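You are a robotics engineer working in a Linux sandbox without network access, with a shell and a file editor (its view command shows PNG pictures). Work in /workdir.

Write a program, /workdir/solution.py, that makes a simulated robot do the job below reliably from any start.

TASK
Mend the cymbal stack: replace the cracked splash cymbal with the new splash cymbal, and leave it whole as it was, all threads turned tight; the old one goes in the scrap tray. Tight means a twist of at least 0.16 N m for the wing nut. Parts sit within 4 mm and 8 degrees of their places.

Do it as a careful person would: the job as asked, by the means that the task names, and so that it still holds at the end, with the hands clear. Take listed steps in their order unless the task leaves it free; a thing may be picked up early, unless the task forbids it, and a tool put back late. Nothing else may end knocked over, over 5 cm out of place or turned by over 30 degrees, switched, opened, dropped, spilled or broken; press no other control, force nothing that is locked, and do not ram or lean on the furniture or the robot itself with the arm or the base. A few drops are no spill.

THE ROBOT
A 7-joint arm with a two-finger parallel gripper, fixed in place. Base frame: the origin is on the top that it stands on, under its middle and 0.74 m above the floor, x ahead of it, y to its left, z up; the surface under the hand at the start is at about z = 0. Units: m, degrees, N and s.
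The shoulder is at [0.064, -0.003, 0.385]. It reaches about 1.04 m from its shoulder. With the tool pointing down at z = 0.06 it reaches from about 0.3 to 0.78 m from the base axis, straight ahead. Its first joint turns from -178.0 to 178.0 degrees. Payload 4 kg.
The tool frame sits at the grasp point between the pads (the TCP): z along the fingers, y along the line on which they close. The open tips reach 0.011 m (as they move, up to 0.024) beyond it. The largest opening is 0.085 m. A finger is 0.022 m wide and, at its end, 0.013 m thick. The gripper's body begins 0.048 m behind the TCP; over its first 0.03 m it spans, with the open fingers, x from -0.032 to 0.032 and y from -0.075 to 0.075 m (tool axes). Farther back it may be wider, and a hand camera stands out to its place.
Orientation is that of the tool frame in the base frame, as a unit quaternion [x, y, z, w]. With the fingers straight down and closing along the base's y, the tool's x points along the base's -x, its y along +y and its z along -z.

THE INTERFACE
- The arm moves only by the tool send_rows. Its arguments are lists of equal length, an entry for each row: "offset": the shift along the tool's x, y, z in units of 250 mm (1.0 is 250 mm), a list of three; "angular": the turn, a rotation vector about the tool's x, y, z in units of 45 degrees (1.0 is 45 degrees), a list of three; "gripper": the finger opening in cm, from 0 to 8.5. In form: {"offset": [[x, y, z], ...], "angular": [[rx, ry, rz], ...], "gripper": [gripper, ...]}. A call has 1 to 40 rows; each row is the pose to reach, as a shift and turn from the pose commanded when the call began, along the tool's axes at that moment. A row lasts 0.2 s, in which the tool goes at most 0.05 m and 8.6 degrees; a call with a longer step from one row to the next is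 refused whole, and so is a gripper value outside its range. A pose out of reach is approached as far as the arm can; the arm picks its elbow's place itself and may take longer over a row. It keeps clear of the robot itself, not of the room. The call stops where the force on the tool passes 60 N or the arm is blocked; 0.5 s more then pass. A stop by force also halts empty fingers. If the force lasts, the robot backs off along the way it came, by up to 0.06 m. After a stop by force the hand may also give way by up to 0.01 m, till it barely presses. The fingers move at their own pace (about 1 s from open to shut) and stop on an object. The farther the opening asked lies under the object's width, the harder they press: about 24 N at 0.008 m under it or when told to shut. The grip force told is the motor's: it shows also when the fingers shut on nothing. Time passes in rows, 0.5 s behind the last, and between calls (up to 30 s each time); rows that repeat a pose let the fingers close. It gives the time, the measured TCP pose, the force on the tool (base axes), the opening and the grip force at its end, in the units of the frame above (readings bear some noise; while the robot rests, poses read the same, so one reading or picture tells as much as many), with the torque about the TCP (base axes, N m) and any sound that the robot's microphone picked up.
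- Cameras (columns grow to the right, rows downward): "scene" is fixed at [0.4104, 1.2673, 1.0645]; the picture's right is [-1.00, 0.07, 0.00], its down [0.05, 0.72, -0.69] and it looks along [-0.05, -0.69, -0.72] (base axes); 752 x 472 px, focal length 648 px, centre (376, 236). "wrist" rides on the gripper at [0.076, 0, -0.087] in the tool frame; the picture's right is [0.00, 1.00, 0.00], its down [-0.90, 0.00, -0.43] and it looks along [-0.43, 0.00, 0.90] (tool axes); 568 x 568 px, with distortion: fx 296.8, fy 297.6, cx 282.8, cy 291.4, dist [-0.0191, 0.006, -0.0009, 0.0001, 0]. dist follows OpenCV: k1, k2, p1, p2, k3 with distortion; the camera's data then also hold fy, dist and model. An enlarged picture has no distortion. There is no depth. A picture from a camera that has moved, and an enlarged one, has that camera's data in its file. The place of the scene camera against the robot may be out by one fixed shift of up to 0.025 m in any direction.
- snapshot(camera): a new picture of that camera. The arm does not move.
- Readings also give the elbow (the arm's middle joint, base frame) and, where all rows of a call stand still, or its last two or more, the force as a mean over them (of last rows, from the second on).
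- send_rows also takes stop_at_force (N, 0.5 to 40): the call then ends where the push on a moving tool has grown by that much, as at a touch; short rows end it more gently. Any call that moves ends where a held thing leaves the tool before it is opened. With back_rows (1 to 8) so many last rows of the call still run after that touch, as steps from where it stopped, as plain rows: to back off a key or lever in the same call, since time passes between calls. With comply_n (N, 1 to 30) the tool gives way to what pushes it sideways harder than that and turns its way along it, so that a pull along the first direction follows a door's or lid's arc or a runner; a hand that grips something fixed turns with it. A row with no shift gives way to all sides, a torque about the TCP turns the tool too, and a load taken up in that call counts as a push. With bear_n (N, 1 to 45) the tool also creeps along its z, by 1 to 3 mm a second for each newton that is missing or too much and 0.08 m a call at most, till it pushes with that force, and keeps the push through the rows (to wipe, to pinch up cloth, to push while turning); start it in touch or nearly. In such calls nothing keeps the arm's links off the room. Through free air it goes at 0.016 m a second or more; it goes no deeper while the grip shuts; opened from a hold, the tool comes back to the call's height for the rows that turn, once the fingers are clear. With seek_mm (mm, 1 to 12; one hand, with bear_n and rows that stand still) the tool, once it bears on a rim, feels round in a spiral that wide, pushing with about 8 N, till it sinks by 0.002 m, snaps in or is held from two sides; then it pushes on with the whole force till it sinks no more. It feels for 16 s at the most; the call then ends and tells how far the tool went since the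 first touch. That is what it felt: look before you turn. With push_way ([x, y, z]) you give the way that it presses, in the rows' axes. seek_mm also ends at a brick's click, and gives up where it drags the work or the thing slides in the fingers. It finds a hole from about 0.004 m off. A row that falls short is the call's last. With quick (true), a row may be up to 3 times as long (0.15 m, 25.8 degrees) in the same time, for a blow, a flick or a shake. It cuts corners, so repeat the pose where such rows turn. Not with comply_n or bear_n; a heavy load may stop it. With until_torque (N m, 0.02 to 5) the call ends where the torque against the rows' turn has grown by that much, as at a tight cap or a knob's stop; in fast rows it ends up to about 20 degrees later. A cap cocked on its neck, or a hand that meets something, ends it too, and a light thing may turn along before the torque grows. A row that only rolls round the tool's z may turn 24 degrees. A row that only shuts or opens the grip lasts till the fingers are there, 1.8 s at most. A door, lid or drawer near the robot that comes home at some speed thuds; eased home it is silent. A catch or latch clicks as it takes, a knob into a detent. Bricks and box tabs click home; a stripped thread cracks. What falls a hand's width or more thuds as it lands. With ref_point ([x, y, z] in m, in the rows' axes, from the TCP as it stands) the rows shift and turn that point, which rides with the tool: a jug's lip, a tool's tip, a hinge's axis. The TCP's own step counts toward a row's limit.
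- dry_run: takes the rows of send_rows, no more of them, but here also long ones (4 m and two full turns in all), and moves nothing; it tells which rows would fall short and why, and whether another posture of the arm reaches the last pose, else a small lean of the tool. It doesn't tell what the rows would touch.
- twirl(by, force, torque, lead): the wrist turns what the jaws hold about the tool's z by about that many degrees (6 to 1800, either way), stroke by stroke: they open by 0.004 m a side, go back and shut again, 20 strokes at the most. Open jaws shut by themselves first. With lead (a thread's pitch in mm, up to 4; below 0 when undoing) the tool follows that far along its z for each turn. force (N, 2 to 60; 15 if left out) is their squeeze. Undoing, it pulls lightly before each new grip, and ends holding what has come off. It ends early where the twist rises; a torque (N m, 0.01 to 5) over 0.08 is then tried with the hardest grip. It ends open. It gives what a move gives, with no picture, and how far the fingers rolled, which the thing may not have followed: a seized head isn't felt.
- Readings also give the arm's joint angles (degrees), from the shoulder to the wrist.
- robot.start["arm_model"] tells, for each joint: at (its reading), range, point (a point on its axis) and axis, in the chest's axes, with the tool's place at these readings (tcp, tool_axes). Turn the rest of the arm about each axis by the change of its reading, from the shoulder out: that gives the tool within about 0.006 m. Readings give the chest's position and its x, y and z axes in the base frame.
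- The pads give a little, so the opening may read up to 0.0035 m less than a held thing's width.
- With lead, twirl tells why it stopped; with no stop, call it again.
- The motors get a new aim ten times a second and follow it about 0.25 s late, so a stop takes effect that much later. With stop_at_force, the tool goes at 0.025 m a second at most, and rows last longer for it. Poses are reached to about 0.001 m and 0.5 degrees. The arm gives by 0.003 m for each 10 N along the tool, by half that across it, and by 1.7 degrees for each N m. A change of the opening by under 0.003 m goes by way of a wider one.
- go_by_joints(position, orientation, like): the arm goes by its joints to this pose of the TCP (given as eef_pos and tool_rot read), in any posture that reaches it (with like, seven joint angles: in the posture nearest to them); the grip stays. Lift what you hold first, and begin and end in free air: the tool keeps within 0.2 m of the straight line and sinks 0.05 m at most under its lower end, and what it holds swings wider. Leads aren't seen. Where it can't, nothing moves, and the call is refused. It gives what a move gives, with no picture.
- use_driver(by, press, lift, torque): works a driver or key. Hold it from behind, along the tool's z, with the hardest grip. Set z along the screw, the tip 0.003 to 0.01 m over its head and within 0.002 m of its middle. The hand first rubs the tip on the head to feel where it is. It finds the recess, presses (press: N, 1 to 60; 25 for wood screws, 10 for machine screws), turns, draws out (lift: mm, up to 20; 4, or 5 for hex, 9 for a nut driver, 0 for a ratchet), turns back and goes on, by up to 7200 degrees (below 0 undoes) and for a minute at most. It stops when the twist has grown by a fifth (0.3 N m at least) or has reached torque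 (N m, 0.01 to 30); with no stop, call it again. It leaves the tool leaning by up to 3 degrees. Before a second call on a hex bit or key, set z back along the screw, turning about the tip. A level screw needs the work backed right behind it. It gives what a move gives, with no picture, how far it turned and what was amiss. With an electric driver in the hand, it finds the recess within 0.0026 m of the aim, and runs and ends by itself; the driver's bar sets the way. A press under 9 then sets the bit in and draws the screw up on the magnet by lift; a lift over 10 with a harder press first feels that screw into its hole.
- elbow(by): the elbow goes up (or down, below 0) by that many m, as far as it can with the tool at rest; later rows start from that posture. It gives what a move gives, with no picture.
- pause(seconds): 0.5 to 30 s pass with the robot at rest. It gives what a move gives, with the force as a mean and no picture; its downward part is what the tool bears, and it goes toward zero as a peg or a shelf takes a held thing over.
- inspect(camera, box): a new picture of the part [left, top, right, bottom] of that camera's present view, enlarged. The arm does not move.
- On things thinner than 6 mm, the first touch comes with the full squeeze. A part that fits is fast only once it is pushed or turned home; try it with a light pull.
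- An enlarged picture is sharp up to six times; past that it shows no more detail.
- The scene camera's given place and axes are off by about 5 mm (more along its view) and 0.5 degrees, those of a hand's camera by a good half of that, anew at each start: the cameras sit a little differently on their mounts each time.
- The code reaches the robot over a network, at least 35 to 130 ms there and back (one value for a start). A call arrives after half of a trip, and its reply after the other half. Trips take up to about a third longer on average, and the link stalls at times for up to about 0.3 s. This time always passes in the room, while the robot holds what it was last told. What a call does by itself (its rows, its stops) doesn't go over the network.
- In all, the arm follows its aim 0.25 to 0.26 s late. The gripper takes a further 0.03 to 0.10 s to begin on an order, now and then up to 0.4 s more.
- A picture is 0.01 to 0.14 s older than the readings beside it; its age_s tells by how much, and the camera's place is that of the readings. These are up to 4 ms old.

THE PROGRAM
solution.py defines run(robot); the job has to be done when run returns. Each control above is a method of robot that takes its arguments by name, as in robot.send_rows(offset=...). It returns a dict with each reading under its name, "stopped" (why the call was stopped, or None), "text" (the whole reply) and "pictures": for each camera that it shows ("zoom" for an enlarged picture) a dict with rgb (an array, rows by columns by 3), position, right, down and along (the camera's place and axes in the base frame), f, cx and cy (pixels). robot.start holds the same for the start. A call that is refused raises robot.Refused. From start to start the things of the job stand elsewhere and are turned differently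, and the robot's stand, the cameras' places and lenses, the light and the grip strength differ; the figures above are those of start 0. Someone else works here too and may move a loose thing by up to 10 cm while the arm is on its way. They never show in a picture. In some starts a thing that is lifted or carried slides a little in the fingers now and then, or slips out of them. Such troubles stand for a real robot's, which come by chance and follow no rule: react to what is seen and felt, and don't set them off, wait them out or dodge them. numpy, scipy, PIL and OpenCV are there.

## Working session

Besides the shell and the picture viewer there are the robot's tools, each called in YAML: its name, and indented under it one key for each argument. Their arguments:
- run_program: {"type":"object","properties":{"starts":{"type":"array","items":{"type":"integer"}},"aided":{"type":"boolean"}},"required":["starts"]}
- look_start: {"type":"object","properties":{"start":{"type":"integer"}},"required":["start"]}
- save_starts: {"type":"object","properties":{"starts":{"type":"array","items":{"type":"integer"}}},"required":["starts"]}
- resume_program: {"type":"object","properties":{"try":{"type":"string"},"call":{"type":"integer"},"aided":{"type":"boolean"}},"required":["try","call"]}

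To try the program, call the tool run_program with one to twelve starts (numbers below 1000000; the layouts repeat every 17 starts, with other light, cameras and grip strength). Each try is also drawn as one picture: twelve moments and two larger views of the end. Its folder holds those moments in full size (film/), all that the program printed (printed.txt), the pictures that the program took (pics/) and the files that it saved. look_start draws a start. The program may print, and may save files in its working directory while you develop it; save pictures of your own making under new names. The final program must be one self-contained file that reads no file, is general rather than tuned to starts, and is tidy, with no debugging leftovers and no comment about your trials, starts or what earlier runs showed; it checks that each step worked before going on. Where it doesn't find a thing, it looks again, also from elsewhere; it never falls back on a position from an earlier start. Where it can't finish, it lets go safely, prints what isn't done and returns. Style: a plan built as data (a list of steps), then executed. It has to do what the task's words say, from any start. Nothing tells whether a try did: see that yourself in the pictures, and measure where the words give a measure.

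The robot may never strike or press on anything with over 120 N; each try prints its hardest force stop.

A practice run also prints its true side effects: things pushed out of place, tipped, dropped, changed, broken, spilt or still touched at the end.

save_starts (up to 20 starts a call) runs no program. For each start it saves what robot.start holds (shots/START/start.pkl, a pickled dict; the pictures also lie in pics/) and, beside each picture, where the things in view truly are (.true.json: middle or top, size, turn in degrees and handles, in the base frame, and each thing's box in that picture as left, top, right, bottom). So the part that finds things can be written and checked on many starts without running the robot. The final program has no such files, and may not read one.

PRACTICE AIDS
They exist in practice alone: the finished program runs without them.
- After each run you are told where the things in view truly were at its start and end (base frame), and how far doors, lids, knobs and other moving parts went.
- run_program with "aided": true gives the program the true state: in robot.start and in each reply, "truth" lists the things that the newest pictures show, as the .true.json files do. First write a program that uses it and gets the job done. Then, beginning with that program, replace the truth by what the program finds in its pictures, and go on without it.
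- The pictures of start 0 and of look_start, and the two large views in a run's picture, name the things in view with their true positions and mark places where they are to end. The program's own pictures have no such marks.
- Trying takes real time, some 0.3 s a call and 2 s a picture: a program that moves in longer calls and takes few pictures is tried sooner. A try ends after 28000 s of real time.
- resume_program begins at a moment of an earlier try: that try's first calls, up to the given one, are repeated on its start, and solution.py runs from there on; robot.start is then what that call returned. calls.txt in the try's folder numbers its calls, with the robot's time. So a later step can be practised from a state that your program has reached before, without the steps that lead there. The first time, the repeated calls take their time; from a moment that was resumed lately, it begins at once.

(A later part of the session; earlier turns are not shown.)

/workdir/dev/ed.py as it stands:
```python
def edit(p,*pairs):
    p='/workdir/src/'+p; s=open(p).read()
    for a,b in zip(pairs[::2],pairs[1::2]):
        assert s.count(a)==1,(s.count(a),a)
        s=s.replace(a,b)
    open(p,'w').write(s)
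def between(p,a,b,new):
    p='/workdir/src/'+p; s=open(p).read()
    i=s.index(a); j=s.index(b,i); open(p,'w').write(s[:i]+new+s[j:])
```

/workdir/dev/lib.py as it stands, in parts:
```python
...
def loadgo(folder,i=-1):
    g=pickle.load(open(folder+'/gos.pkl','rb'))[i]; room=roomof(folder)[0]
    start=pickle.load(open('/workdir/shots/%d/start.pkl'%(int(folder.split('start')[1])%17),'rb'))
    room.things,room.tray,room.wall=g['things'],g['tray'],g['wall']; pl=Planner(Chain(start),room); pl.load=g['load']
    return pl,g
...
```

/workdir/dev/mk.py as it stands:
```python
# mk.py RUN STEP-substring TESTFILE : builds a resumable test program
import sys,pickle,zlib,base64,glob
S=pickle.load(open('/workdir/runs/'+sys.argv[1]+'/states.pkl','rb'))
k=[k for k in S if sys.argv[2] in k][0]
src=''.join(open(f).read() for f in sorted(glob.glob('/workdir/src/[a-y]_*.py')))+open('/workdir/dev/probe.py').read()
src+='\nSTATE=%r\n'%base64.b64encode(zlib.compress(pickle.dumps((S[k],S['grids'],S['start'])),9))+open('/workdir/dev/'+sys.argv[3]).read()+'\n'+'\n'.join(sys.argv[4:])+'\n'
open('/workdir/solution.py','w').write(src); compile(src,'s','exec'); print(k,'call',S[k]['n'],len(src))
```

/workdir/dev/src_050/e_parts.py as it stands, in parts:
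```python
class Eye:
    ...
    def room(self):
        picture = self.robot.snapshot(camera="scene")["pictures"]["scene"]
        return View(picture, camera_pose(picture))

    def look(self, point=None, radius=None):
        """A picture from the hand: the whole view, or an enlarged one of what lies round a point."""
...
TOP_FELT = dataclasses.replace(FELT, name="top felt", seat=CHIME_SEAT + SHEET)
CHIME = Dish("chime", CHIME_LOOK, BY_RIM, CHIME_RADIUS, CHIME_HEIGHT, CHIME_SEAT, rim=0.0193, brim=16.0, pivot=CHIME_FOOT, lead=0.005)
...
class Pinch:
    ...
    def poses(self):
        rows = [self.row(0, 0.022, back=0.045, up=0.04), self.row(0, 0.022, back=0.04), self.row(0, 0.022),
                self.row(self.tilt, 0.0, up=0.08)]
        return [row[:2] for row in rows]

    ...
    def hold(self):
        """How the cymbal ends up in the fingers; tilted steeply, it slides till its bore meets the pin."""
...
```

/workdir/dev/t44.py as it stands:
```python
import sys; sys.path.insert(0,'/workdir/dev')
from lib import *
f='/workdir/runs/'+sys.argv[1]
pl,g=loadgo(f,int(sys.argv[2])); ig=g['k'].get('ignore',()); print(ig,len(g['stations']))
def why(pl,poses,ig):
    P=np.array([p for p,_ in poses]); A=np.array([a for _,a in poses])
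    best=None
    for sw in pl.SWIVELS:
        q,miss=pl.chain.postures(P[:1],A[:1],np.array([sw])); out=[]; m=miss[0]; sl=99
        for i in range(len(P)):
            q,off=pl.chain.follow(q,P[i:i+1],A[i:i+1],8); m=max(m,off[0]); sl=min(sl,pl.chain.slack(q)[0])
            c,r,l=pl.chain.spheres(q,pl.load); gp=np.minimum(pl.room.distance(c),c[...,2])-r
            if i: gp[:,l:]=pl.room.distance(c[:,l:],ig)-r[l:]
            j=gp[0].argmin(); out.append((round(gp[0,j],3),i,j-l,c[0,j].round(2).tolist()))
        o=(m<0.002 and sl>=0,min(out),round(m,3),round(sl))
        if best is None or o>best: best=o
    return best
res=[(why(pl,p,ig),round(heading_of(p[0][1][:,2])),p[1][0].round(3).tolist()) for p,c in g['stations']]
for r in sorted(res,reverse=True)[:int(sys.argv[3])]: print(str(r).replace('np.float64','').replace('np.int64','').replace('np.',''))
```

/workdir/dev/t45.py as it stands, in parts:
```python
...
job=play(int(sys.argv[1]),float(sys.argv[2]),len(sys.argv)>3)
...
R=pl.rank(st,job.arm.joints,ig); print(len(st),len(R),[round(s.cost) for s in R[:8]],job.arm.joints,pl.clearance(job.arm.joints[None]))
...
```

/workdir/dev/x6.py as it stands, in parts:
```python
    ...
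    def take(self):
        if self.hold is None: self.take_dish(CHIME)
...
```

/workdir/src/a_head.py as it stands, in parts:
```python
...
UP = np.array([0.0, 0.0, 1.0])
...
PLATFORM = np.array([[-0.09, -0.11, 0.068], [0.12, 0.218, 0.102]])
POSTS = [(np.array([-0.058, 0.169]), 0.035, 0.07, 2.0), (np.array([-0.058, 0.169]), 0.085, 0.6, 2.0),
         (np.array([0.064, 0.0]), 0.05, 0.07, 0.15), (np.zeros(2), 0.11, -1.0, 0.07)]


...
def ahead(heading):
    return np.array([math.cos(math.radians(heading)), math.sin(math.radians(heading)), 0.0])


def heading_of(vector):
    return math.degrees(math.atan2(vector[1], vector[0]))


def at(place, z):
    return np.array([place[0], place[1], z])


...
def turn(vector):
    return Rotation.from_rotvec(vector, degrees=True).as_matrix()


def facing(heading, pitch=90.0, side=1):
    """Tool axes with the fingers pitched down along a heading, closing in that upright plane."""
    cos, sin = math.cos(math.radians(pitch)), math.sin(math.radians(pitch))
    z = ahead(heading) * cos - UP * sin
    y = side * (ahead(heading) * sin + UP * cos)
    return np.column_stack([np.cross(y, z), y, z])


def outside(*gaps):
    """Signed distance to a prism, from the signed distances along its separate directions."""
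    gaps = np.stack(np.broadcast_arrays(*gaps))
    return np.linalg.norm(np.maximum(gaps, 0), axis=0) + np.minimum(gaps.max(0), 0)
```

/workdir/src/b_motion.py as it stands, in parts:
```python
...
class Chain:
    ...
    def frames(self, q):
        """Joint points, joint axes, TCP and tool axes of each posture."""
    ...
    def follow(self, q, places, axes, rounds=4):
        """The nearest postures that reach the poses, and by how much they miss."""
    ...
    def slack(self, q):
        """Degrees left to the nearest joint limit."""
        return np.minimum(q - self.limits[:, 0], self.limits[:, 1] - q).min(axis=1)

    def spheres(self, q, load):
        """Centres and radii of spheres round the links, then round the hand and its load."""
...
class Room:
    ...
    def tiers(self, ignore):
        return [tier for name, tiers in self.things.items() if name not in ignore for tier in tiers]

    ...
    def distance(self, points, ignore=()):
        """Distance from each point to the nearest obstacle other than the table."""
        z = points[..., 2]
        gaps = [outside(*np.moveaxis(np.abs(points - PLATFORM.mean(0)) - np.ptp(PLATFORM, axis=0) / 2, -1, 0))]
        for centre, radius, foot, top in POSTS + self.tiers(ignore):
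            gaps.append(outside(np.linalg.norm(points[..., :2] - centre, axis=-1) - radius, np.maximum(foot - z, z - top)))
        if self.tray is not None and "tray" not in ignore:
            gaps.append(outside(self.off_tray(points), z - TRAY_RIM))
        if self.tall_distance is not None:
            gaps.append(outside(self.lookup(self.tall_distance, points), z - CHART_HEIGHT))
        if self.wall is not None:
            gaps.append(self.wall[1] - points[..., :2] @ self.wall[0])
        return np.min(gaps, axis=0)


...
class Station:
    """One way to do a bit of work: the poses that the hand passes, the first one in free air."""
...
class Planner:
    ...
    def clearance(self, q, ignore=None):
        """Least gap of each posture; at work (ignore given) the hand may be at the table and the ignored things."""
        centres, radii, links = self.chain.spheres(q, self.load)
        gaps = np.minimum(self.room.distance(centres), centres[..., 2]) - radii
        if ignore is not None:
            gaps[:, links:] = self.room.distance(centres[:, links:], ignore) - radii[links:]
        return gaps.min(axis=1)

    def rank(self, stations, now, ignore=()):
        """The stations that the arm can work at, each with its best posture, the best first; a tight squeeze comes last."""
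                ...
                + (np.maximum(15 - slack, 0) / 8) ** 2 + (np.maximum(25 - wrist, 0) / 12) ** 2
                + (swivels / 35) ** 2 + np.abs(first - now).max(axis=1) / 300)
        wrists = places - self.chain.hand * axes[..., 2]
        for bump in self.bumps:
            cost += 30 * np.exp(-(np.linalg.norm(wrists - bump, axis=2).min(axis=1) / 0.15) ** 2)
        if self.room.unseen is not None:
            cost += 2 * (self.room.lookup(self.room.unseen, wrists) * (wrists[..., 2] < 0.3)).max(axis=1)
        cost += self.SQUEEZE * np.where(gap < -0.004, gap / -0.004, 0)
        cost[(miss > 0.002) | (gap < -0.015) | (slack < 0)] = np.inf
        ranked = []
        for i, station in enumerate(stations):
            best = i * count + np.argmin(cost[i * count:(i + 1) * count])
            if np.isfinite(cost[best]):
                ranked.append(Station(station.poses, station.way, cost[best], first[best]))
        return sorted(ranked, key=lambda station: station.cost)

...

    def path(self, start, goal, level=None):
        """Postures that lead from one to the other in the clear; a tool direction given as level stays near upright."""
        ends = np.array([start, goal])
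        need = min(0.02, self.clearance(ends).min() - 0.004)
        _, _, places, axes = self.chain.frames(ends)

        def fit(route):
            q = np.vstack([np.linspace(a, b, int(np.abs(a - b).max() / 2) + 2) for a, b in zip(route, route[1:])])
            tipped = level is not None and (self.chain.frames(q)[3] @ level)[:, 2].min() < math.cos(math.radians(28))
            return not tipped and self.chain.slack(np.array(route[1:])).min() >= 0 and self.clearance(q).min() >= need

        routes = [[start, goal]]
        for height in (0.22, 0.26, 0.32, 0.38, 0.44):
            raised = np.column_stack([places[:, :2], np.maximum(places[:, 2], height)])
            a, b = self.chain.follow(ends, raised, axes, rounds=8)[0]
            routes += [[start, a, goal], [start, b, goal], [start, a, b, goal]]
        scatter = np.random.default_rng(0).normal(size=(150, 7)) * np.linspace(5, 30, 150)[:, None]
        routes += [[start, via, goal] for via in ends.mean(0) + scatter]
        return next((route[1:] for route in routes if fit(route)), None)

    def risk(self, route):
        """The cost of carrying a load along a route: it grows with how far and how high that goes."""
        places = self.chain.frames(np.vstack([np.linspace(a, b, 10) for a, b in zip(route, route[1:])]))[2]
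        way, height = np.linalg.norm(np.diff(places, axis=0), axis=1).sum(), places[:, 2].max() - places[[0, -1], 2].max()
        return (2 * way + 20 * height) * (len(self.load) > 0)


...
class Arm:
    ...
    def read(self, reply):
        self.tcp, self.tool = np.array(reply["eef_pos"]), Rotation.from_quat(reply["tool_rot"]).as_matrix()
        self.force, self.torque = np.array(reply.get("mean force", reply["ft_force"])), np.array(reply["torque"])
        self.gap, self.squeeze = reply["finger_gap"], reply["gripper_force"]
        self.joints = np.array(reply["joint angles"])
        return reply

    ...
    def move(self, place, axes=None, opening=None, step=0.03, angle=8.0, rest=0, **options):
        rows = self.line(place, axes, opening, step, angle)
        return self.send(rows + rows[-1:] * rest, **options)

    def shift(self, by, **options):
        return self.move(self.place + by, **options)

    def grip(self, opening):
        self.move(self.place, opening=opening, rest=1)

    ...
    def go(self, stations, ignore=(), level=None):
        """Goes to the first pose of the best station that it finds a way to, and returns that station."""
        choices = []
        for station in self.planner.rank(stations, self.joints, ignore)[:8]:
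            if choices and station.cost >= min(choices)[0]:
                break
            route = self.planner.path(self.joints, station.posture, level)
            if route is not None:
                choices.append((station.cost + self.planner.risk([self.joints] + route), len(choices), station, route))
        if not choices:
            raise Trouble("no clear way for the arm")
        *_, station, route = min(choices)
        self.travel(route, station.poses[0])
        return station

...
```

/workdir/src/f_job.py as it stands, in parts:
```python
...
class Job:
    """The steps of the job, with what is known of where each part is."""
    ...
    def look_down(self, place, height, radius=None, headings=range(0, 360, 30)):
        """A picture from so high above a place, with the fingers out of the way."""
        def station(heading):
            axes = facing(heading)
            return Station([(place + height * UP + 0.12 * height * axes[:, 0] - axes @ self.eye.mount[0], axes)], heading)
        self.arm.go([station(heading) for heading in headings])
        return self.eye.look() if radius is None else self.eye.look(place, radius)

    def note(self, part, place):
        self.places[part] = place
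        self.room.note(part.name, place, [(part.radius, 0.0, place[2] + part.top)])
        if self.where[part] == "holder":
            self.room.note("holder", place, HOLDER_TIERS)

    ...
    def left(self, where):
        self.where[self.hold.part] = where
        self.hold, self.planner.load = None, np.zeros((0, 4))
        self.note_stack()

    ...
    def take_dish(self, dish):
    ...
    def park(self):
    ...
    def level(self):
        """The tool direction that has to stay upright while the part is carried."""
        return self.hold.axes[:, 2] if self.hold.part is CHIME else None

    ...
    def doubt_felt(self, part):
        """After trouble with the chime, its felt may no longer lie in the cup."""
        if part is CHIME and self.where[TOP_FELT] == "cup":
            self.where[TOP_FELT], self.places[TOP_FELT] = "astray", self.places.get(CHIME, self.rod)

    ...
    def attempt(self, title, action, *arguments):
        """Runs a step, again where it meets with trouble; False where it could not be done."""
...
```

```bash
cd /workdir; python3 - <<'E'
import sys; sys.path.insert(0,'dev')
from ed import *
edit('a_head.py',
"""POSTS = [(np.array([-0.058, 0.169]), 0.035, 0.07, 2.0), (np.array([-0.058, 0.169]), 0.085, 0.6, 2.0),
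         (np.array([0.064, 0.0]), 0.05, 0.07, 0.15), (np.zeros(2), 0.11, -1.0, 0.07)]
""","""PEDESTAL = [(np.array([0.064, 0.0]), 0.05, 0.07, 0.15), (np.zeros(2), 0.11, -1.0, 0.07)]
MAST = [(np.array([-0.058, 0.169]), 0.035, 0.07, 2.0), (np.array([-0.058, 0.169]), 0.085, 0.6, 2.0)]
""",
'''    return np.linalg.norm(np.maximum(gaps, 0), axis=0) + np.minimum(gaps.max(0), 0)
''','''    return np.linalg.norm(np.maximum(gaps, 0), axis=0) + np.minimum(gaps.max(0), 0)


def off_drums(points, drums):
    """Signed distance to the nearest of some upright drums (centre, radius, foot, top)."""
    z = points[..., 2]
    return np.min([outside(np.linalg.norm(points[..., :2] - centre, axis=-1) - radius, np.maximum(foot - z, z - top))
                   for centre, radius, foot, top in drums], axis=0)
''')
edit('b_motion.py',
'''        """Distance from each point to the nearest obstacle other than the table."""
        z = points[..., 2]
        gaps = [outside(*np.moveaxis(np.abs(points - PLATFORM.mean(0)) - np.ptp(PLATFORM, axis=0) / 2, -1, 0))]
        for centre, radius, foot, top in POSTS + self.tiers(ignore):
            gaps.append(outside(np.linalg.norm(points[..., :2] - centre, axis=-1) - radius, np.maximum(foot - z, z - top)))
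''','''        """Distance from each point to the nearest obstacle other than the table and the mast."""
        z = points[..., 2]
        gaps = [outside(*np.moveaxis(np.abs(points - PLATFORM.mean(0)) - np.ptp(PLATFORM, axis=0) / 2, -1, 0)),
                off_drums(points, PEDESTAL + self.tiers(ignore))]
''',
'''        """Least gap of each posture; at work (ignore given) the hand may be at the table and the ignored things."""
        centres, radii, links = self.chain.spheres(q, self.load)
        gaps = np.minimum(self.room.distance(centres), centres[..., 2]) - radii
        if ignore is not None:
            gaps[:, links:] = self.room.distance(centres[:, links:], ignore) - radii[links:]
        return gaps.min(axis=1)
''','''        """Least gap of each posture.

        At work (ignore given) the hand may be at the table and the ignored things, and the arm steers its own elbow past the mast.
        """
        centres, radii, links = self.chain.spheres(q, self.load)
        arm, hand = centres[:, :links], centres[:, links:]
        gaps = np.hstack([self.room.distance(arm), self.room.distance(hand, ignore or ())]) - radii
        table, mast = centres[..., 2] - radii, off_drums(centres, MAST) - radii
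        if ignore is not None:
            table, mast[:, :links] = table[:, :links], np.maximum(mast[:, :links], -0.01)
        return np.hstack([gaps, table, mast]).min(axis=1)
''',
"(gap < -0.015)","(gap < -0.02)")
E
(timeout 570 python3 dev/emu.py 0-18 1 > v/e0.txt 2>&1 &  timeout 570 python3 dev/emu.py 0,1,2,3,5,12,13,14,15,24,25,26,27,36,38 0 wide > v/e1.txt 2>&1; wait); cut -d' ' -f1-5,10- v/e0.txt | sed 's/.*\(^[0-9]* [a-zA-Z]* [0-9]* [^ ]* [^ ]*\).*scrap:[0-9]*|/\1 /'; cut -d' ' -f1-5,7,10- v/e1.txt
```

```text
0 ok 4 b0.48,-0.03 y-135 dish:4 stack:3|moved[-13,27] knob:2 stack:0|moved[-15,-10] dish:0 stack:2|moved[-8,19] knob:0 set_nut_o:1
1 ok 15 b0.53,-0.03 y135 dish:1 stack:2|moved[-16,24] knob:0 stack:1|moved[-18,-7] dish:0 stack:2|moved[0,22] knob:15 park:2 knob:4 set_nut_o:1
2 ok 16 b0.48,0.02 y135 dish:1 stack:2|moved[-8,31] knob:16 park:2 knob:2 stack:0|moved[-19,-6] dish:0 stack:2|moved[-12,21] knob:0 set_nut_o:1
3 ok 20 b0.48,0.02 y135 dish:1 stack:2|moved[-2,22] knob:20 park:3 knob:3 stack:1|moved[-21,-4] dish:0 stack:2|moved[-13,14] knob:1 set_nut_o:1
4 ok 5 b0.48,-0.03 y180 dish:2 stack:2|moved[-6,28] knob:5 stack:0|moved[-23,-3] dish:0 stack:2|moved[-9,26] knob:4 set_nut_o:1
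5 ok 6 b0.48,-0.03 y135 dish:1 stack:2|moved[-22,25] knob:6 stack:1|dish:0 stack:2|moved[-7,13] knob:5 set_nut_o:1
6 ok 6 b0.53,-0.03 y-135 dish:3 stack:2|moved[-6,14] knob:3 stack:0|moved[-12,-11] dish:0 stack:2|moved[-8,26] knob:6 set_nut_o:1
7 ok 9 b0.48,-0.03 y135 dish:1 stack:2|moved[-4,28] knob:9 park:2 knob:3 stack:0|moved[-20,-4] dish:1 stack:2|moved[-6,25] knob:2 set_nut_o:1
8 ok 6 b0.48,0.02 y-135 dish:3 stack:5|moved[-10,8] knob:6 stack:0|moved[-16,-7] dish:0 stack:2|moved[-7,12] knob:5 set_nut_o:2
9 ok 15 b0.53,-0.03 y180 dish:1 stack:2|moved[-10,31] knob:15 park:2 knob:1 stack:0|moved[-17,-8] dish:1 stack:2|moved[-3,22] knob:2 set_nut_o:1
10 ok 13 b0.48,-0.03 y-135 dish:4 stack:3|moved[-12,29] knob:13 park:3 knob:6 stack:0|moved[-17,-4] dish:0 stack:2|moved[-1,14] knob:4 set_nut_o:1
11 ok 14 b0.53,0.02 y135 dish:1 stack:2|moved[20,12] knob:14 park:2 knob:3 stack:1|moved[-17,-8] dish:0 stack:2|moved[-11,18] knob:0 set_nut_o:1
12 ok 18 b0.53,0.02 y180 dish:2 stack:2|moved[-17,32] knob:16 park:3 knob:3 stack:0|moved[-21,-2] dish:0 stack:2|moved[-6,11] knob:18 park:1 knob:0 set_nut_o:1
13 ok 12 b0.48,-0.03 y180 dish:1 stack:2|moved[-4,25] knob:12 park:3 knob:4 stack:0|moved[-17,-1] dish:0 stack:2|moved[-7,24] knob:6 set_nut_o:1
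14 ok 13 b0.53,-0.03 y135 dish:1 stack:2|moved[-19,26] knob:6 park:5 knob:2 stack:1|moved[-14,-10] dish:0 stack:2|moved[2,20] knob:13 park:1 knob:2 set_nut_o:1
15 ok 4 b0.48,-0.03 y135 dish:1 stack:2|moved[-12,23] knob:1 stack:1|moved[-15,-10] dish:0 stack:2|moved[-3,17] knob:4 set_nut_o:1
16 ok 5 b0.53,-0.03 y180 dish:1 stack:2|moved[0,16] knob:4 stack:0|moved[-16,-7] dish:0 stack:2|moved[-1,21] knob:4 set_nut_o:1
17 ok 20 b0.48,-0.03 y135 dish:1 stack:2|moved[-5,29] knob:11 park:3 knob:3 stack:0|moved[-14,-9] dish:1 stack:2|moved[-4,14] knob:20 park:2 knob:6 set_nut_o:1
0 ok 64 b-0.47,0.12 y90 t-0.24,0.12  | unscrew:1 park:2 [-5,17]|dish:0 park:4 [-17,-5]|knob:1 park:4 [15,7]|dish:1 scrap:64|dish:1 stack:2|knob:2 stack:1|dish:1 stack:2|knob:2 set_nut_o:7
1 ok 6 b-0.47,0.12 y45 t-0.25,0.10  | unscrew:1 park:2 [-7,21]|dish:1 park:6 [-16,-9]|knob:1 park:5 [-7,14]|dish:1 scrap:4|dish:1 stack:2|knob:2 stack:1|dish:1 stack:2|knob:1 set_nut_o:1
2 ok 140 b-0.47,0.07 y90 t-0.27,0.11  | unscrew:1 park:2 [-7,17]|dish:1 park:4 [-15,-8]|knob:1 park:4 [18,7]|dish:1 scrap:140|dish:1 stack:2|knob:3 stack:1|dish:0 stack:2|knob:1 set_nut_o:108
3 FAIL 6 b-0.52,0.12 y90 t-0.27,0.13  | unscrew:1 park:3 [-7,20]|dish:0 park:5 [-17,-8]|knob:1 park:5 [-10,12]|dish:1 scrap:6|look_down:none look_down:none look_down:none look_down:none look_down:none look_down:none look_down:none look_down:none look_down:none look_down:none
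5 ok 10 b-0.47,0.07 y-45 t-0.27,0.09  | unscrew:1 park:6 [-9,-12]|dish:0 park:10 [-7,28]|knob:1 park:4 [-19,-5]|dish:1 scrap:6|dish:1 stack:2|knob:1 stack:1|dish:4 stack:2|knob:4 set_nut_o:1
12 ok 142 b-0.47,0.12 y90 t-0.27,0.14  | unscrew:1 park:2 [-7,17]|dish:0 park:3 [-17,-5]|knob:1 park:5 [-10,25]|dish:1 scrap:142|dish:1 stack:2|knob:3 stack:1|dish:1 stack:2|knob:1 set_nut_o:7
13 ok 91 b-0.47,0.12 y45 t-0.27,0.14  | unscrew:1 park:3 [-9,19]|dish:0 park:3 [-18,-4]|knob:1 park:4 [14,7]|dish:1 scrap:91|dish:1 stack:2|knob:3 stack:0|dish:0 stack:2|knob:1 set_nut_o:1
14 ok 108 b-0.47,0.07 y90 t-0.24,0.12  | unscrew:1 park:2 [-5,20]|dish:0 park:4 [-15,-8]|knob:1 park:3 [25,-10]|dish:1 scrap:66|dish:1 stack:2|knob:0 stack:1|dish:1 stack:2|knob:1 set_nut_o:108
15 FAIL 123 b-0.52,0.12 y90 t-0.26,0.12  | unscrew:1 park:2 [-7,17]|dish:0 park:4 [-15,-8]|knob:1 park:5 [-2,25]|dish:1 scrap:5|look_down:none look_down:none look_down:none look_down:none look_down:none look_down:none look_down:none look_down:none look_down:123 look_down:none look_down:none
24 ok 141 b-0.47,0.12 y90 t-0.27,0.13  | unscrew:1 park:2 [-7,17]|dish:0 park:3 [-17,-5]|knob:1 park:5 [-2,25]|dish:1 scrap:141|dish:1 stack:2|knob:5 stack:1|dish:0 stack:2|knob:2 set_nut_o:7
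25 ok 7 b-0.47,0.12 y45 t-0.24,0.10  | unscrew:2 park:5 [-9,27]|dish:0 park:7 [-16,-9]|knob:1 park:4 [-7,14]|dish:1 scrap:3|dish:1 stack:2|knob:3 stack:1|dish:1 stack:2|knob:6 set_nut_o:2
26 ok 125 b-0.47,0.07 y90 t-0.27,0.12  | unscrew:1 park:2 [-5,17]|dish:0 park:4 [-15,-8]|knob:1 park:4 [20,-13]|dish:1 scrap:125|dish:1 stack:2|knob:0 stack:1|dish:0 stack:2|knob:3 set_nut_o:108
27 FAIL 5 b-0.52,0.12 y90 t-0.26,0.11  | unscrew:1 park:2 [-7,17]|dish:0 park:5 [-15,-8]|knob:1 park:4 [0,22]|dish:none
36 ok 11 b-0.47,0.12 y90 t-0.24,0.10  | unscrew:1 park:3 [-5,17]|dish:0 park:7 [-15,-8]|knob:1 park:5 [-7,27]|dish:1 scrap:11|dish:1 stack:2|knob:4 stack:1|dish:0 stack:2|knob:2 set_nut_o:7
38 ok 113 b-0.47,0.07 y90 t-0.25,0.12  | unscrew:1 park:2 [-5,17]|dish:0 park:4 [-15,-8]|knob:1 park:4 [13,-10]|dish:1 scrap:113|dish:3 stack:2|knob:1 stack:1|dish:0 stack:2|knob:2 set_nut_o:108
```

```bash
cd /workdir; python3 - <<'E'
import sys; sys.path.insert(0,'dev')
from ed import *
between('f_job.py',"    def look_down(","    def note(self, part",
'''    def look_down(self, place, height, radius=None, headings=range(0, 360, 30)):
        """A picture from so high above a place, with the fingers out of the way; from aslant where the arm cannot get over it."""
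        def station(heading, slant):
            axes = facing(heading)
            tcp = height * UP + 0.12 * height * axes[:, 0] - axes @ self.eye.mount[0]
            return Station([(place + turn(slant) @ tcp, turn(slant) @ axes)], cost=np.linalg.norm(slant))

        slants = [0 * UP] + [20 * ahead(heading_of(place) + angle) for angle in range(0, 360, 90)]
        self.arm.go([station(heading, slant) for heading in headings for slant in slants])
        return self.eye.look() if radius is None else self.eye.look(place, radius)

''')
E
sed -i 's/pl.room.distance(c),c\[...,2\])-r/np.minimum(pl.room.distance(c),off_drums(c,MAST)),c[...,2])-r/' dev/t45.py dev/t44.py
(python3 dev/t45.py 27 0 w > v/e0.txt 2>&1 & python3 dev/emu.py 3,15 0 w > v/e1.txt 2>&1; wait); cat v/e0.txt v/e1.txt
```

```text
27 FAIL 5 b-0.52,0.12 y90 n0.19,-0.03 t-0.26,0.11 c0.30,0.25 37s  | unscrew:1 park:2 [-7,17]|dish:0 park:5 [-15,-8]|knob:1 park:4 [0,22]|dish:none
204 54 [1, 1, 1, 2, 3, 3, 3, 3] [  90.94   58.05  -30.11   84.45   35.45   47.21 -163.81] [0.02]
[  31.7    87.66  -10.83   66.4   -57.39   98.16 -117.67] [0.03] None
[  34.73   90.66  -10.94   55.25  -55.58  104.38 -124.19] [0.03] None
[  35.2    84.59    0.06   76.62  -68.25  100.39 -107.41] [0.03] None
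[  34.37   96.3   -23.09   41.67  -44.4   107.53 -134.94] [0.03] None
((True, True, (0.03, 0, 6, [0.23, 0.5, 0.14]), 0.0, (11, 5), 40), 167)
((True, True, (0.03, 0, 6, [0.23, 0.5, 0.14]), 0.0, (11, 5), 40), 167)
((True, True, (0.03, 0, 6, [0.22, 0.48, 0.14]), 0.0, (22, 5), 40), 161)
((True, True, (0.03, 0, 6, [0.22, 0.48, 0.14]), 0.0, (22, 5), 40), 161)
((True, True, (0.03, 0, 6, [0.22, 0.47, 0.14]), 0.0, (28, 1), 40), 155)
((True, True, (0.03, 0, 6, [0.22, 0.47, 0.14]), 0.0, (28, 1), 40), 155)
3 ok 21 b-0.52,0.12 y90 n0.23,0.01 t-0.27,0.13 c0.23,0.24 44s  | unscrew:1 park:3 [-7,20]|dish:0 park:5 [-17,-8]|knob:1 park:5 [-10,12]|dish:1 scrap:6|look_down:21 dish:1 stack:2|knob:2 stack:1|dish:1 stack:2|knob:5 set_nut_o:7
15 ok 21 b-0.52,0.12 y90 n0.20,-0.06 t-0.26,0.12 c0.27,0.22 39s  | unscrew:1 park:2 [-7,17]|dish:0 park:4 [-15,-8]|knob:1 park:5 [-2,25]|dish:1 scrap:5|look_down:21 dish:1 stack:2|knob:4 stack:1|dish:0 stack:2|knob:1 set_nut_o:7
```

```bash
cd /workdir; cat >> dev/t45.py <<'E'
if R:
    start,goal=job.arm.joints,R[0].posture; ends=np.array([start,goal]); _,_,places,axes=pl.chain.frames(ends)
    def show(route):
        q=np.vstack([np.linspace(a,b,20) for a,b in zip(route,route[1:])]); c,r,l=pl.chain.spheres(q,pl.load)
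        g=np.minimum(np.minimum(pl.room.distance(c),off_drums(c,MAST)),c[...,2])-r; i,j=np.unravel_index(g.argmin(),g.shape); print(round(g.min(),3),i,j-l,c[i,j],pl.chain.slack(np.array(route)).round())
    show([start,goal])
    for h in (0.22,0.32,0.44):
        a,b=pl.chain.follow(ends,np.column_stack([places[:,:2],np.maximum(places[:,2],h)]),axes,rounds=8)[0]; show([start,a,b,goal]); show([start,b,goal])
    pickle.dump((start,[s.posture for s in R[:4]],pl.room.things),open('/workdir/v/case.pkl','wb'))
E
python3 dev/t45.py 27 0 w | tail -7
```

```text
-0.033 11 1 [0.11 0.44 0.11] [11. 19.]
0.0 19 -11 [0.07 0.2  0.57] [11. 16. 19. 19.]
-0.027 6 3 [0.07 0.47 0.1 ] [11. 19. 19.]
-0.008 19 -11 [0.07 0.18 0.59] [11. 19. 17. 19.]
-0.008 5 3 [0.05 0.49 0.12] [11. 17. 19.]
-0.017 18 -11 [0.07 0.17 0.6 ] [11. 22. 14. 19.]
0.009 5 5 [0.03 0.47 0.12] [11. 14. 19.]
```

```bash
cd /workdir; python3 - <<'E'
import sys; sys.path.insert(0,'dev')
from ed import *
between('b_motion.py',"    def path(self","    def risk(",
'''    def path(self, start, goal, level=None, roundabout=False):
        """Postures that lead from one to the other in the clear; a tool direction given as level stays near upright."""
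        ends = np.array([start, goal])
        need = min(0.01 if roundabout else 0.02, self.clearance(ends).min() - 0.004)
        _, _, places, axes = self.chain.frames(ends)

        def fit(route):
            q = np.vstack([np.linspace(a, b, int(np.abs(a - b).max() / 2) + 2) for a, b in zip(route, route[1:])])
            tipped = level is not None and (self.chain.frames(q)[3] @ level)[:, 2].min() < math.cos(math.radians(28))
            return not tipped and self.chain.slack(np.array(route[1:])).min() >= 0 and self.clearance(q).min() >= need

        routes = [[start, goal]]
        for height in (0.22, 0.26, 0.32, 0.38, 0.44):
            raised = np.column_stack([places[:, :2], np.maximum(places[:, 2], height)])
            a, b = self.chain.follow(ends, raised, axes, rounds=8)[0]
            routes += [[start, a, goal], [start, b, goal], [start, a, b, goal]]
        scatter = np.random.default_rng(0).normal(size=(150, 7)) * np.linspace(5, 30, 150)[:, None]
        routes += [[start, via, goal] for via in ends.mean(0) + scatter]
        if roundabout:
            firsts, lasts = ([via for via in end + scatter[::-2] if fit([end, via])][:16] for end in ends)
            routes += [[start, a, b, goal] for a, b in itertools.product(firsts, lasts)]
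        return next((route[1:] for route in routes if fit(route)), None)

''')
edit('b_motion.py','''        choices = []
        for station in self.planner.rank(stations, self.joints, ignore)[:8]:
            if choices and station.cost >= min(choices)[0]:
                break
            route = self.planner.path(self.joints, station.posture, level)
''','''        choices = []
        for roundabout, station in itertools.product((False, True), self.planner.rank(stations, self.joints, ignore)[:8]):
            if choices and (roundabout or station.cost >= min(choices)[0]):
                break
            route = self.planner.path(self.joints, station.posture, level, roundabout)
''')
E
python3 dev/emu.py 27 0 w; (nohup python3 dev/emu.py 100-160 0.3 > v/e2.txt 2>&1 & nohup python3 dev/emu.py 160-220 0.3 > v/e3.txt 2>&1 &)
```

```text
27 ok 7 b-0.52,0.12 y90 n0.19,-0.03 t-0.26,0.11 c0.30,0.25 77s  | unscrew:1 park:2 [-7,17]|dish:0 park:5 [-15,-8]|knob:1 park:4 [0,22]|dish:1 scrap:6|dish:1 stack:2|knob:2 stack:1|dish:1 stack:2|knob:2 set_nut_o:7
```

```bash
cd /workdir; cat dev/x6.py; echo ----; cat dev/x8.py; for r in runs/04[7-9]* runs/05[0-4]*; do echo $r $(wc -l < $r/calls.txt) $(head -c 300 $r/printed.txt | tr '\n' '|'); done
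```

```text
def show(job, spy, tag):
    out = []; T = spy.last.get('truth') or []; ch = [t for t in T if 'chime' in t['name']]
    for t in T:
        c = np.array(t.get('centre', [0, 0, 0]))
        if 'chime' in t['name']: out.append(f"chime r{apart(c, job.rod)*1e3:.0f} z{c[2]*1e3:.0f} t{t.get('tilt')}")
        if 'felt' in t['name'] and not (0.095 < c[2] < 0.117 and apart(c, job.rod) < 0.004): out.append(f"felt c{apart(c, ch[0]['centre'])*1e3 if ch else -1:.0f} z{c[2]*1e3:.0f} t{t.get('tilt')}")
    print(tag, '; '.join(out))
def test(job, spy):
    arm = job.arm; rnd = np.random.default_rng(SEED)
    _loc = Job.locate
    def loc(self, part):
        s = _loc(self, part)
        if part is TOP_FELT: print(f'  seen t{s.tilt:.0f} s{s.score:.2f} z{s.place[2]*1e3:.0f}')
        return s
    Job.locate = loc
    def take(self):
        if self.hold is None: self.take_dish(CHIME)
    for i in range(N):
        if not job.attempt('take', take): return
        if ONROD: arm.shift((rnd.uniform(0.152, 0.165) - job.bore()[2]) * UP - 0.004 * ahead(heading_of(arm.tool[:, 2])))
        else:
            arm.go(job.chime_stations((job.hold.side,)), ignore=(), level=job.level()); arm.shift((rnd.uniform(*H) - job.bore()[2]) * UP)
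        b = job.bore()
        try: arm.grip(0.03)
        except Slipped: pass
        job.attempt('rec', Job.recover); job.look_down(at(b, 0), 0.45); show(job, spy, f'drop z{b[2]*1e3:.0f}:')
        if not job.attempt('gather', Job.gather_felt): return
        print('  top felt:', job.where[TOP_FELT])
        if not (job.attempt('chime', Job.bring, CHIME, 'rod') and job.attempt('bed', Job.bed_felt)): return
        job.look_down(at(job.rod, 0.13), 0.25); show(job, spy, '  end:')
----
def show(job, spy, tag):
    out = []; T = spy.last.get('truth') or []; ch = [t for t in T if 'chime' in t['name']]
    for t in T:
        c = np.array(t.get('centre', [0, 0, 0]))
        if 'chime' in t['name']: out.append(f"chime r{apart(c, job.rod)*1e3:.0f} z{c[2]*1e3:.0f} t{t.get('tilt')}")
        if 'felt' in t['name'] and not (0.095 < c[2] < 0.117 and apart(c, job.rod) < 0.004): out.append(f"felt c{apart(c, ch[0]['centre'])*1e3 if ch else -1:.0f} z{c[2]*1e3:.0f} t{t.get('tilt')}")
    print(tag, '; '.join(out))
def test(job, spy):
    arm = job.arm; rnd = np.random.default_rng(SEED)
    _loc = Job.locate
    def loc(self, part):
        s = _loc(self, part)
        if part is TOP_FELT: print(f'  seen t{s.tilt:.0f} s{s.score:.2f} z{s.place[2]*1e3:.0f}', end='')
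        return s
    Job.locate = loc
    job.take_dish(CHIME); arm.go(job.chime_stations((job.hold.side,)), ignore=(), level=job.level())
    arm.shift((0.07 - job.bore()[2]) * UP); p, a = arm.place, arm.axes
    arm.move(p - 0.01 * UP, a @ turn([0, 0, ROLL * (1 if arm.joints[6] < 0 else -1)]), rest=5); arm.move(p, a)
    job.park(); job.doubt_felt(CHIME); job.look_down(at(p, 0), 0.45); show(job, spy, 'dumped')
    if not job.attempt('gather', Job.gather_felt) or job.where[TOP_FELT] == 'cup': return
    if ONROD and not job.attempt('chime', Job.bring, CHIME, 'rod'): return
    def get(self):
        if self.hold is None: self.take_knob(TOP_FELT)
        if self.hold.makeshift: self.park(); raise Trouble('anew')
    for i in range(N):
        if not job.attempt('get', get): return
        c = at(job.rod, 0.153) if ONROD else at(job.places[CHIME], 0.024)
        r = rnd.uniform(*R); t = c + r * ahead(rnd.uniform(0, 360))
        arm.go([Station([(t + 0.06 * UP, facing(h))]) for h in range(0, 360, 30)]); arm.move(t + 0.025 * UP, step=0.01)
        job.left('cup'); arm.grip(0.062); arm.shift(0.06 * UP); job.doubt_felt(CHIME)
        job.look_down(at(t, 0), 0.45); show(job, spy, f'\ndrop r{r*1e3:.0f}:')
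        if not job.attempt('gather', Job.gather_felt): return
        print(' ->', job.where[TOP_FELT], end='')
        if job.where[TOP_FELT] == 'cup': break
    if job.attempt('chime', Job.bring, CHIME, 'rod') and job.attempt('bed', Job.bed_felt):
        job.look_down(at(job.rod, 0.13), 0.25); show(job, spy, '\nend:')
runs/047_start77 847 take off the chime with the top felt: no clear way for the arm|take off the chime with the top felt: no clear way for the arm|take off the chime with the top felt: no clear way for the arm|take off the chime with the top felt: no clear way for the arm|take off the chime with the top felt: no clear w
runs/048_start77 166 take off the chime with the top felt: no clear way for the arm|take off the chime with the top felt: no clear way for the arm|take off the chime with the top felt: no clear way for the arm|take off the chime with the top felt: no clear way for the arm|take off the chime with the top felt: no clear w
runs/049_start77 414 take: the chime is not in the fingers|drop z96: chime r190 z10 t0; felt c218 z10 t180| seen t0 s0.94 z0| top felt: table| seen t0 s0.90 z0| end: chime r1 z131 t0; felt c1 z129 t180|drop z127: chime r197 z10 t0; felt c166 z-722 t90|gather: the top felt is not to be seen| seen t0 s0.45 z100|gathe
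runs/050_start77 982 drop z60: chime r177 z10 t0; felt c1 z8 t0| top felt: cup| end: chime r1 z131 t0; felt c1 z129 t0|drop z61: chime r200 z10 t0; felt c1 z8 t0| top felt: cup|chime: the chime is not in the fingers| end: chime r1 z131 t0; felt c1 z129 t0|drop z83: chime r204 z10 t0; felt c0 z8 t0| top felt: cup|
runs/051_start77 228
runs/052_start77 132 dumped chime r191 z10 t0; felt c1 z8 t0|
runs/053_start77 131 dumped chime r191 z10 t0; felt c1 z8 t0|
runs/054_start77 118 Traceback (most recent call last):| File "solution.py", line 1978, in run| test(job, spy)| ~~~~^^^^^^^^^^| File "solution.py", line 2001, in test| arm.move(p - 0.01 dev pics runs shots solution.py src start0 v UP, a @ turn([0, 0, ROLL dev pics runs shots solution.py src start0 v (1 if arm.joints[6] < 0 else -1)]), rest=5); arm.move(p, a)| ~~~~~~~~^^^^^^^^^^^^^^^^^^^^^^^
```

```bash
cd /workdir; python3 - <<'E'
s=open('dev/x8.py').read()
a=s.index("    job.take_dish(CHIME); arm.go"); b=s.index("    if not job.attempt('gather', Job.gather_felt) or")
s=s[:a]+'''    def take(self):
        if self.hold is None: self.take_dish(CHIME)
    job.attempt('take', take); c = at(job.room.tray[0], 0); sd = job.hold.side
    st = arm.go([Station([(c + 0.2 * UP - 0.03 * ahead(h), facing(h, 40, sd)), (c + 0.17 * UP, facing(h, 80, sd)), (c + 0.125 * UP, facing(h, 118, sd))]) for h in range(0, 360, 15)], ignore=('tray',), level=job.level())
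    for pose in st.poses[1:] + st.poses[1::-1]: arm.move(*pose, rest=3, angle=5)
    job.park(); job.doubt_felt(CHIME); job.places[TOP_FELT] = c; job.look_down(c, 0.45); show(job, spy, 'dumped')
'''+s[b:]
a=s.index("        r = rnd.uniform(*R)"); b=s.index("        job.look_down(at(t, 0), 0.45)")
s=s[:a]+'''        edge = EDGE[i % len(EDGE)]; r = rnd.uniform(0.012, 0.02) if edge else rnd.uniform(*R); h = rnd.uniform(0, 360); t = c + r * ahead(h)
        if edge:
            def stn(h, sd):
                A = facing(h, edge) @ turn([0, 0, 90 * sd]); p = c + 0.004 * UP - r * ahead(h) - 0.019 * A[:, 2]
                return Station([(p + 0.05 * UP, A), (p, A)], cost=rnd.uniform(0, 5))
            st = arm.go([stn(h, sd) for h in range(0, 360, 15) for sd in (1, -1)], ignore=('stack', 'chime')); arm.move(*st.poses[1], step=0.005, stop_at_force=3)
        else:
            arm.go([Station([(t + 0.06 * UP, facing(h))]) for h in range(0, 360, 30)]); arm.move(t + 0.025 * UP, step=0.01)
        job.left('cup'); arm.grip(0.062); arm.shift(0.06 * UP); job.doubt_felt(CHIME)
'''+s[b:]
open('dev/x8.py','w').write(s)
E
python3 dev/mk.py 046_start77 "take off the chime" x8.py "N=6;SEED=1;ONROD=1;R=(0.02,0.04);EDGE=(20,0,30)"; cat v/e2.txt v/e3.txt | cut -d' ' -f1-3 | tr '\n' ';'
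```

```text
take off the chime with the top felt call 102 141076
```

resume_program:
  try: "046_start77"
  call: 102
  aided: true

```text
start 77: the program ran to its end; ended at 251 s after 12 calls; force stops 0; side effects: stack bell is still touched; picture: runs/057_start77/film.png
truly, at the start (base frame, m): cymbal stand middle [0.361, 0.389, 0.075], turned -135.0 degrees; new splash cymbal middle [0.191, 0.284, 0.074], turned -157.0 degrees; cup chime middle [0.361, 0.389, 0.131], turned -135.0 degrees; cymbal felt middle [0.361, 0.389, 0.129], turned -135.0 degrees; wing nut middle [0.361, 0.389, 0.147], turned -135.0 degrees; cracked splash cymbal middle [0.361, 0.389, 0.101], turned -135.0 degrees; scrap tray top [0.636, 0.474, 0.004], turned -125.0 degrees; cymbal holder middle [0.191, 0.284, 0.046], turned -157.0 degrees
truly, at the end (base frame, m): cymbal stand middle [0.361, 0.389, 0.075], turned -135.0 degrees; new splash cymbal middle [0.191, 0.284, 0.074], turned -157.0 degrees; cymbal felt middle [0.361, 0.389, 0.115], turned -135.0 degrees; cup chime middle [0.362, 0.389, 0.21], turned -135.0 degrees; cymbal felt middle [0.361, 0.389, 0.208], turned -135.0 degrees; wing nut middle [0.561, 0.314, 0.012], turned 154.0 degrees; cracked splash cymbal middle [0.361, 0.389, 0.101], turned -135.0 degrees; scrap tray top [0.636, 0.474, 0.004], turned -125.0 degrees; cymbal holder middle [0.191, 0.284, 0.046], turned -157.0 degrees; cymbal leaflet middle [0.359, 0.076, 0.133], turned -132.0 degrees; scrap tray middle [0.636, 0.474, 0.013], turned -125.0 degrees
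Traceback (most recent call last):
  File "solution.py", line 1997, in run
    test(job, spy)
    ~~~~^^^^^^^^^^
  File "solution.py", line 2021, in test
    st = arm.go([Station([(c + 0.2 * UP - 0.03 * ahead(h), facing(h, 40, sd)), (c + 0.17 * UP, facing(h, 80, sd)), (c + 0.125 * UP, facing(h, 118, sd))]) for h in range(0, 360, 15)], ignore=('tray',), level=job.level())
  File "solution.py", line 1963, in go
    t = _time.process_time(); r = _go(self, *a, **k); spy.f.write(f'   go cost {r.cost:.1f} of {len(a[0])} cpu {_time.process_time()-t:.1f}\n'); return r
                                  ~~~^^^^^^^^^^^^^^^
  File "solution.py", line 443, in go
    raise Trouble("no clear way for the arm")
<run_path>.Trouble: no clear way for the arm
```

```bash
cd /workdir; sed -i 's/c = at(job.room.tray\[0\], 0); sd/c = at(job.room.tray[0], 0); c = c - 0.05 * c \/ np.linalg.norm(c); sd/; s/for h in range(0, 360, 15)\], ignore=(.tray.,), level/for h in range(0, 360, 5)], ignore=("tray", "stack"), level/' dev/x8.py; python3 dev/mk.py 046_start82 "take off the chime" x8.py "N=6;SEED=1;ONROD=1;R=(0.02,0.04);EDGE=(20,0,30)"; cat v/e2.txt v/e3.txt | cut -d' ' -f1-3 | tr '\n' ';'
```

```text
take off the chime with the top felt call 102 139433
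100 ok 4;101 ok 4;160 ok 5;161 ok 4;
```

resume_program:
  try: "046_start82"
  call: 102
  aided: true

```text
start 82: the program ran to its end; ended at 234 s after 13 calls; force stops 0; side effects: stack bell is still touched; picture: runs/058_start82/film.png
truly, at the start (base frame, m): cymbal stand middle [0.325, 0.353, 0.075], turned -135.0 degrees; new splash cymbal middle [0.218, 0.183, 0.074], turned -136.0 degrees; cup chime middle [0.325, 0.353, 0.131], turned -135.0 degrees; cymbal felt middle [0.325, 0.353, 0.129], turned -135.0 degrees; wing nut middle [0.325, 0.353, 0.147], turned -135.0 degrees; cracked splash cymbal middle [0.325, 0.354, 0.101], turned -135.0 degrees; scrap tray top [0.604, 0.42, 0.004], turned -133.0 degrees
truly, at the end (base frame, m): cymbal stand middle [0.325, 0.353, 0.075], turned -135.0 degrees; new splash cymbal middle [0.218, 0.183, 0.074], turned -136.0 degrees; cymbal felt middle [0.326, 0.354, 0.115], turned -135.0 degrees; cup chime middle [0.326, 0.354, 0.211], turned -136.0 degrees; cymbal felt middle [0.325, 0.354, 0.209], turned -136.0 degrees; wing nut middle [0.5, 0.278, 0.012], turned -115.0 degrees; cracked splash cymbal middle [0.326, 0.354, 0.101], turned -135.0 degrees; scrap tray top [0.604, 0.42, 0.004], turned -133.0 degrees; cymbal holder middle [0.218, 0.183, 0.046], turned -136.0 degrees; scrap tray middle [0.604, 0.42, 0.013], turned -133.0 degrees; cymbal leaflet middle [0.334, -0.004, 0.133], turned -134.0 degrees
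Traceback (most recent call last):
  File "solution.py", line 1997, in run
    test(job, spy)
    ~~~~^^^^^^^^^^
  File "solution.py", line 2021, in test
    st = arm.go([Station([(c + 0.2 * UP - 0.03 * ahead(h), facing(h, 40, sd)), (c + 0.17 * UP, facing(h, 80, sd)), (c + 0.125 * UP, facing(h, 118, sd))]) for h in range(0, 360, 5)], ignore=("tray", "stack"), level=job.level())
  File "solution.py", line 1963, in go
    t = _time.process_time(); r = _go(self, *a, **k); spy.f.write(f'   go cost {r.cost:.1f} of {len(a[0])} cpu {_time.process_time()-t:.1f}\n'); return r
                                  ~~~^^^^^^^^^^^^^^^
  File "solution.py", line 443, in go
    raise Trouble("no clear way for the arm")
<run_path>.Trouble: no clear way for the arm
```

```bash
cd /workdir; cat > dev/t48.py <<'E'
import sys,os; os.environ['OMP_NUM_THREADS']='1'; sys.path.insert(0,'/workdir/dev')
from lib import *
pl,g=loadgo('/workdir/runs/046_start82',7); c=at(pl.room.tray[0],0); d=c/np.linalg.norm(c); c=c-0.04*d
for last in (100,110,120):
  for sd in (1,-1):
    st=[Station([(c+0.22*UP-0.1*d,facing(h,40,sd)),(c+0.17*UP,facing(h,75,sd)),(c+0.125*UP,facing(h,last,sd))],h) for h in range(0,360,10)]
    print(last,sd,[(s.way,round(float(s.cost))) for s in pl.rank(st,g['joints'],('tray','stack'))[:5]])
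E
python3 dev/t48.py;  cat v/e2.txt v/e3.txt | cut -d' ' -f1-3 | tr '\n' ';'
```

```text
100 1 [(310, 1), (320, 1), (300, 1), (290, 1), (330, 1)]
100 -1 [(290, 0), (300, 0), (280, 0), (310, 2), (80, 2)]
110 1 [(310, 1), (320, 1), (330, 1), (340, 1), (300, 1)]
110 -1 [(280, 1), (290, 1), (80, 3), (90, 3), (300, 4)]
120 1 [(280, 1), (290, 2), (330, 3), (300, 3), (310, 4)]
120 -1 [(280, 4), (290, 9), (100, 170)]
100 ok 4;101 ok 4;102 ok 4;103 ok 5;104 ok 12;105 ok 21;106 ok 4;107 ok 5;108 ok 4;109 ok 5;110 ok 5;111 ok 5;160 ok 5;161 ok 4;162 ok 4;163 ok 5;164 ok 5;165 ok 5;166 ok 4;167 ok 6;168 ok 5;169 ok 6;170 ok 5;171 ok 4;
```

```bash
cd /workdir; python3 - <<'E'
s=open('dev/x8.py').read()
s=s.replace("c = c - 0.05 * c / np.linalg.norm(c); sd","d = c / np.linalg.norm(c); c = c - 0.03 * d; sd")
s=s.replace("(c + 0.2 * UP - 0.03 * ahead(h), facing(h, 40, sd)), (c + 0.17 * UP, facing(h, 80, sd))","(c + 0.22 * UP - 0.1 * d, facing(h, 40, sd)), (c + 0.15 * UP, facing(h, 70, sd))").replace("facing(h, 118, sd)","facing(h, 115, sd)")
open('dev/x8.py','w').write(s)
E
python3 dev/mk.py 046_start82 "take off the chime" x8.py "N=6;SEED=1;ONROD=1;R=(0.02,0.04);EDGE=(20,0,30)"
```

```text
take off the chime with the top felt call 102 139433
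```

resume_program:
  try: "046_start82"
  call: 102
  aided: true

```text
start 82: the program ran to its end; ended at 927 s after 361 calls; force stops 0; side effects: none; picture: runs/059_start82/film.png
truly, at the start (base frame, m): cymbal stand middle [0.325, 0.353, 0.075], turned -135.0 degrees; new splash cymbal middle [0.218, 0.183, 0.074], turned -136.0 degrees; cup chime middle [0.325, 0.353, 0.131], turned -135.0 degrees; cymbal felt middle [0.325, 0.353, 0.129], turned -135.0 degrees; wing nut middle [0.325, 0.353, 0.147], turned -135.0 degrees; cracked splash cymbal middle [0.325, 0.354, 0.101], turned -135.0 degrees; scrap tray top [0.604, 0.42, 0.004], turned -133.0 degrees
truly, at the end (base frame, m): cymbal stand middle [0.325, 0.353, 0.075], turned -135.0 degrees; cymbal felt middle [0.325, 0.354, 0.101], turned -135.0 degrees; new splash cymbal middle [0.218, 0.183, 0.074], turned -136.0 degrees; cymbal felt middle [0.326, 0.353, 0.115], turned -135.0 degrees; cup chime middle [0.325, 0.352, 0.131], turned -130.0 degrees; cymbal felt middle [0.325, 0.354, 0.129], turned 62.0 degrees; wing nut middle [0.5, 0.278, 0.012], turned -115.0 degrees; cracked splash cymbal middle [0.326, 0.354, 0.101], turned -135.0 degrees; scrap tray top [0.604, 0.419, 0.004], turned -133.0 degrees; cymbal holder middle [0.218, 0.183, 0.046], turned -136.0 degrees; cymbal leaflet middle [0.334, -0.004, 0.133], turned -134.0 degrees; scrap tray middle [0.604, 0.419, 0.013], turned -133.0 degrees
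dumped chime r201 z10 t0; felt c242 z10 t180
  seen t0 s0.93 z0gather: the fingers touched something on the way to the top felt
  seen t0 s0.93 z0  seen t0 s0.91 z0
drop r16: chime r1 z131 t0; felt c13 z145 t121
  seen t60 s0.65 z136gather: the top felt had to be set down to be taken anew
 -> table  seen t0 s0.94 z0
drop r34: chime r1 z131 t0; felt c24 z140 t136
  seen t45 s0.71 z136gather: the top felt had to be set down to be taken anew
 -> table  seen t0 s0.96 z0
drop r14: chime r1 z131 t0; felt c13 z144 t121
  seen t60 s0.72 z136gather: the top felt had to be set down to be taken anew
 -> table  seen t0 s0.94 z0
drop r19: chime r1 z131 t0; felt c14 z145 t126
  seen t60 s0.70 z136gather: the top felt had to be set down to be taken anew
 -> table  seen t0 s0.95 z0
drop r26: chime r1 z131 t0; felt c22 z139 t144
  seen t45 s0.72 z136gather: the top felt had to be set down to be taken anew
 -> table  seen t0 s0.96 z0
drop r13: chime r2 z131 t0; felt c14 z144 t117
  seen t72 s0.69 z136gather: the top felt had to be set down to be taken anew
 -> table  seen t0 s0.95 z0
end: chime r2 z131 t0; felt c2 z129 t180
```

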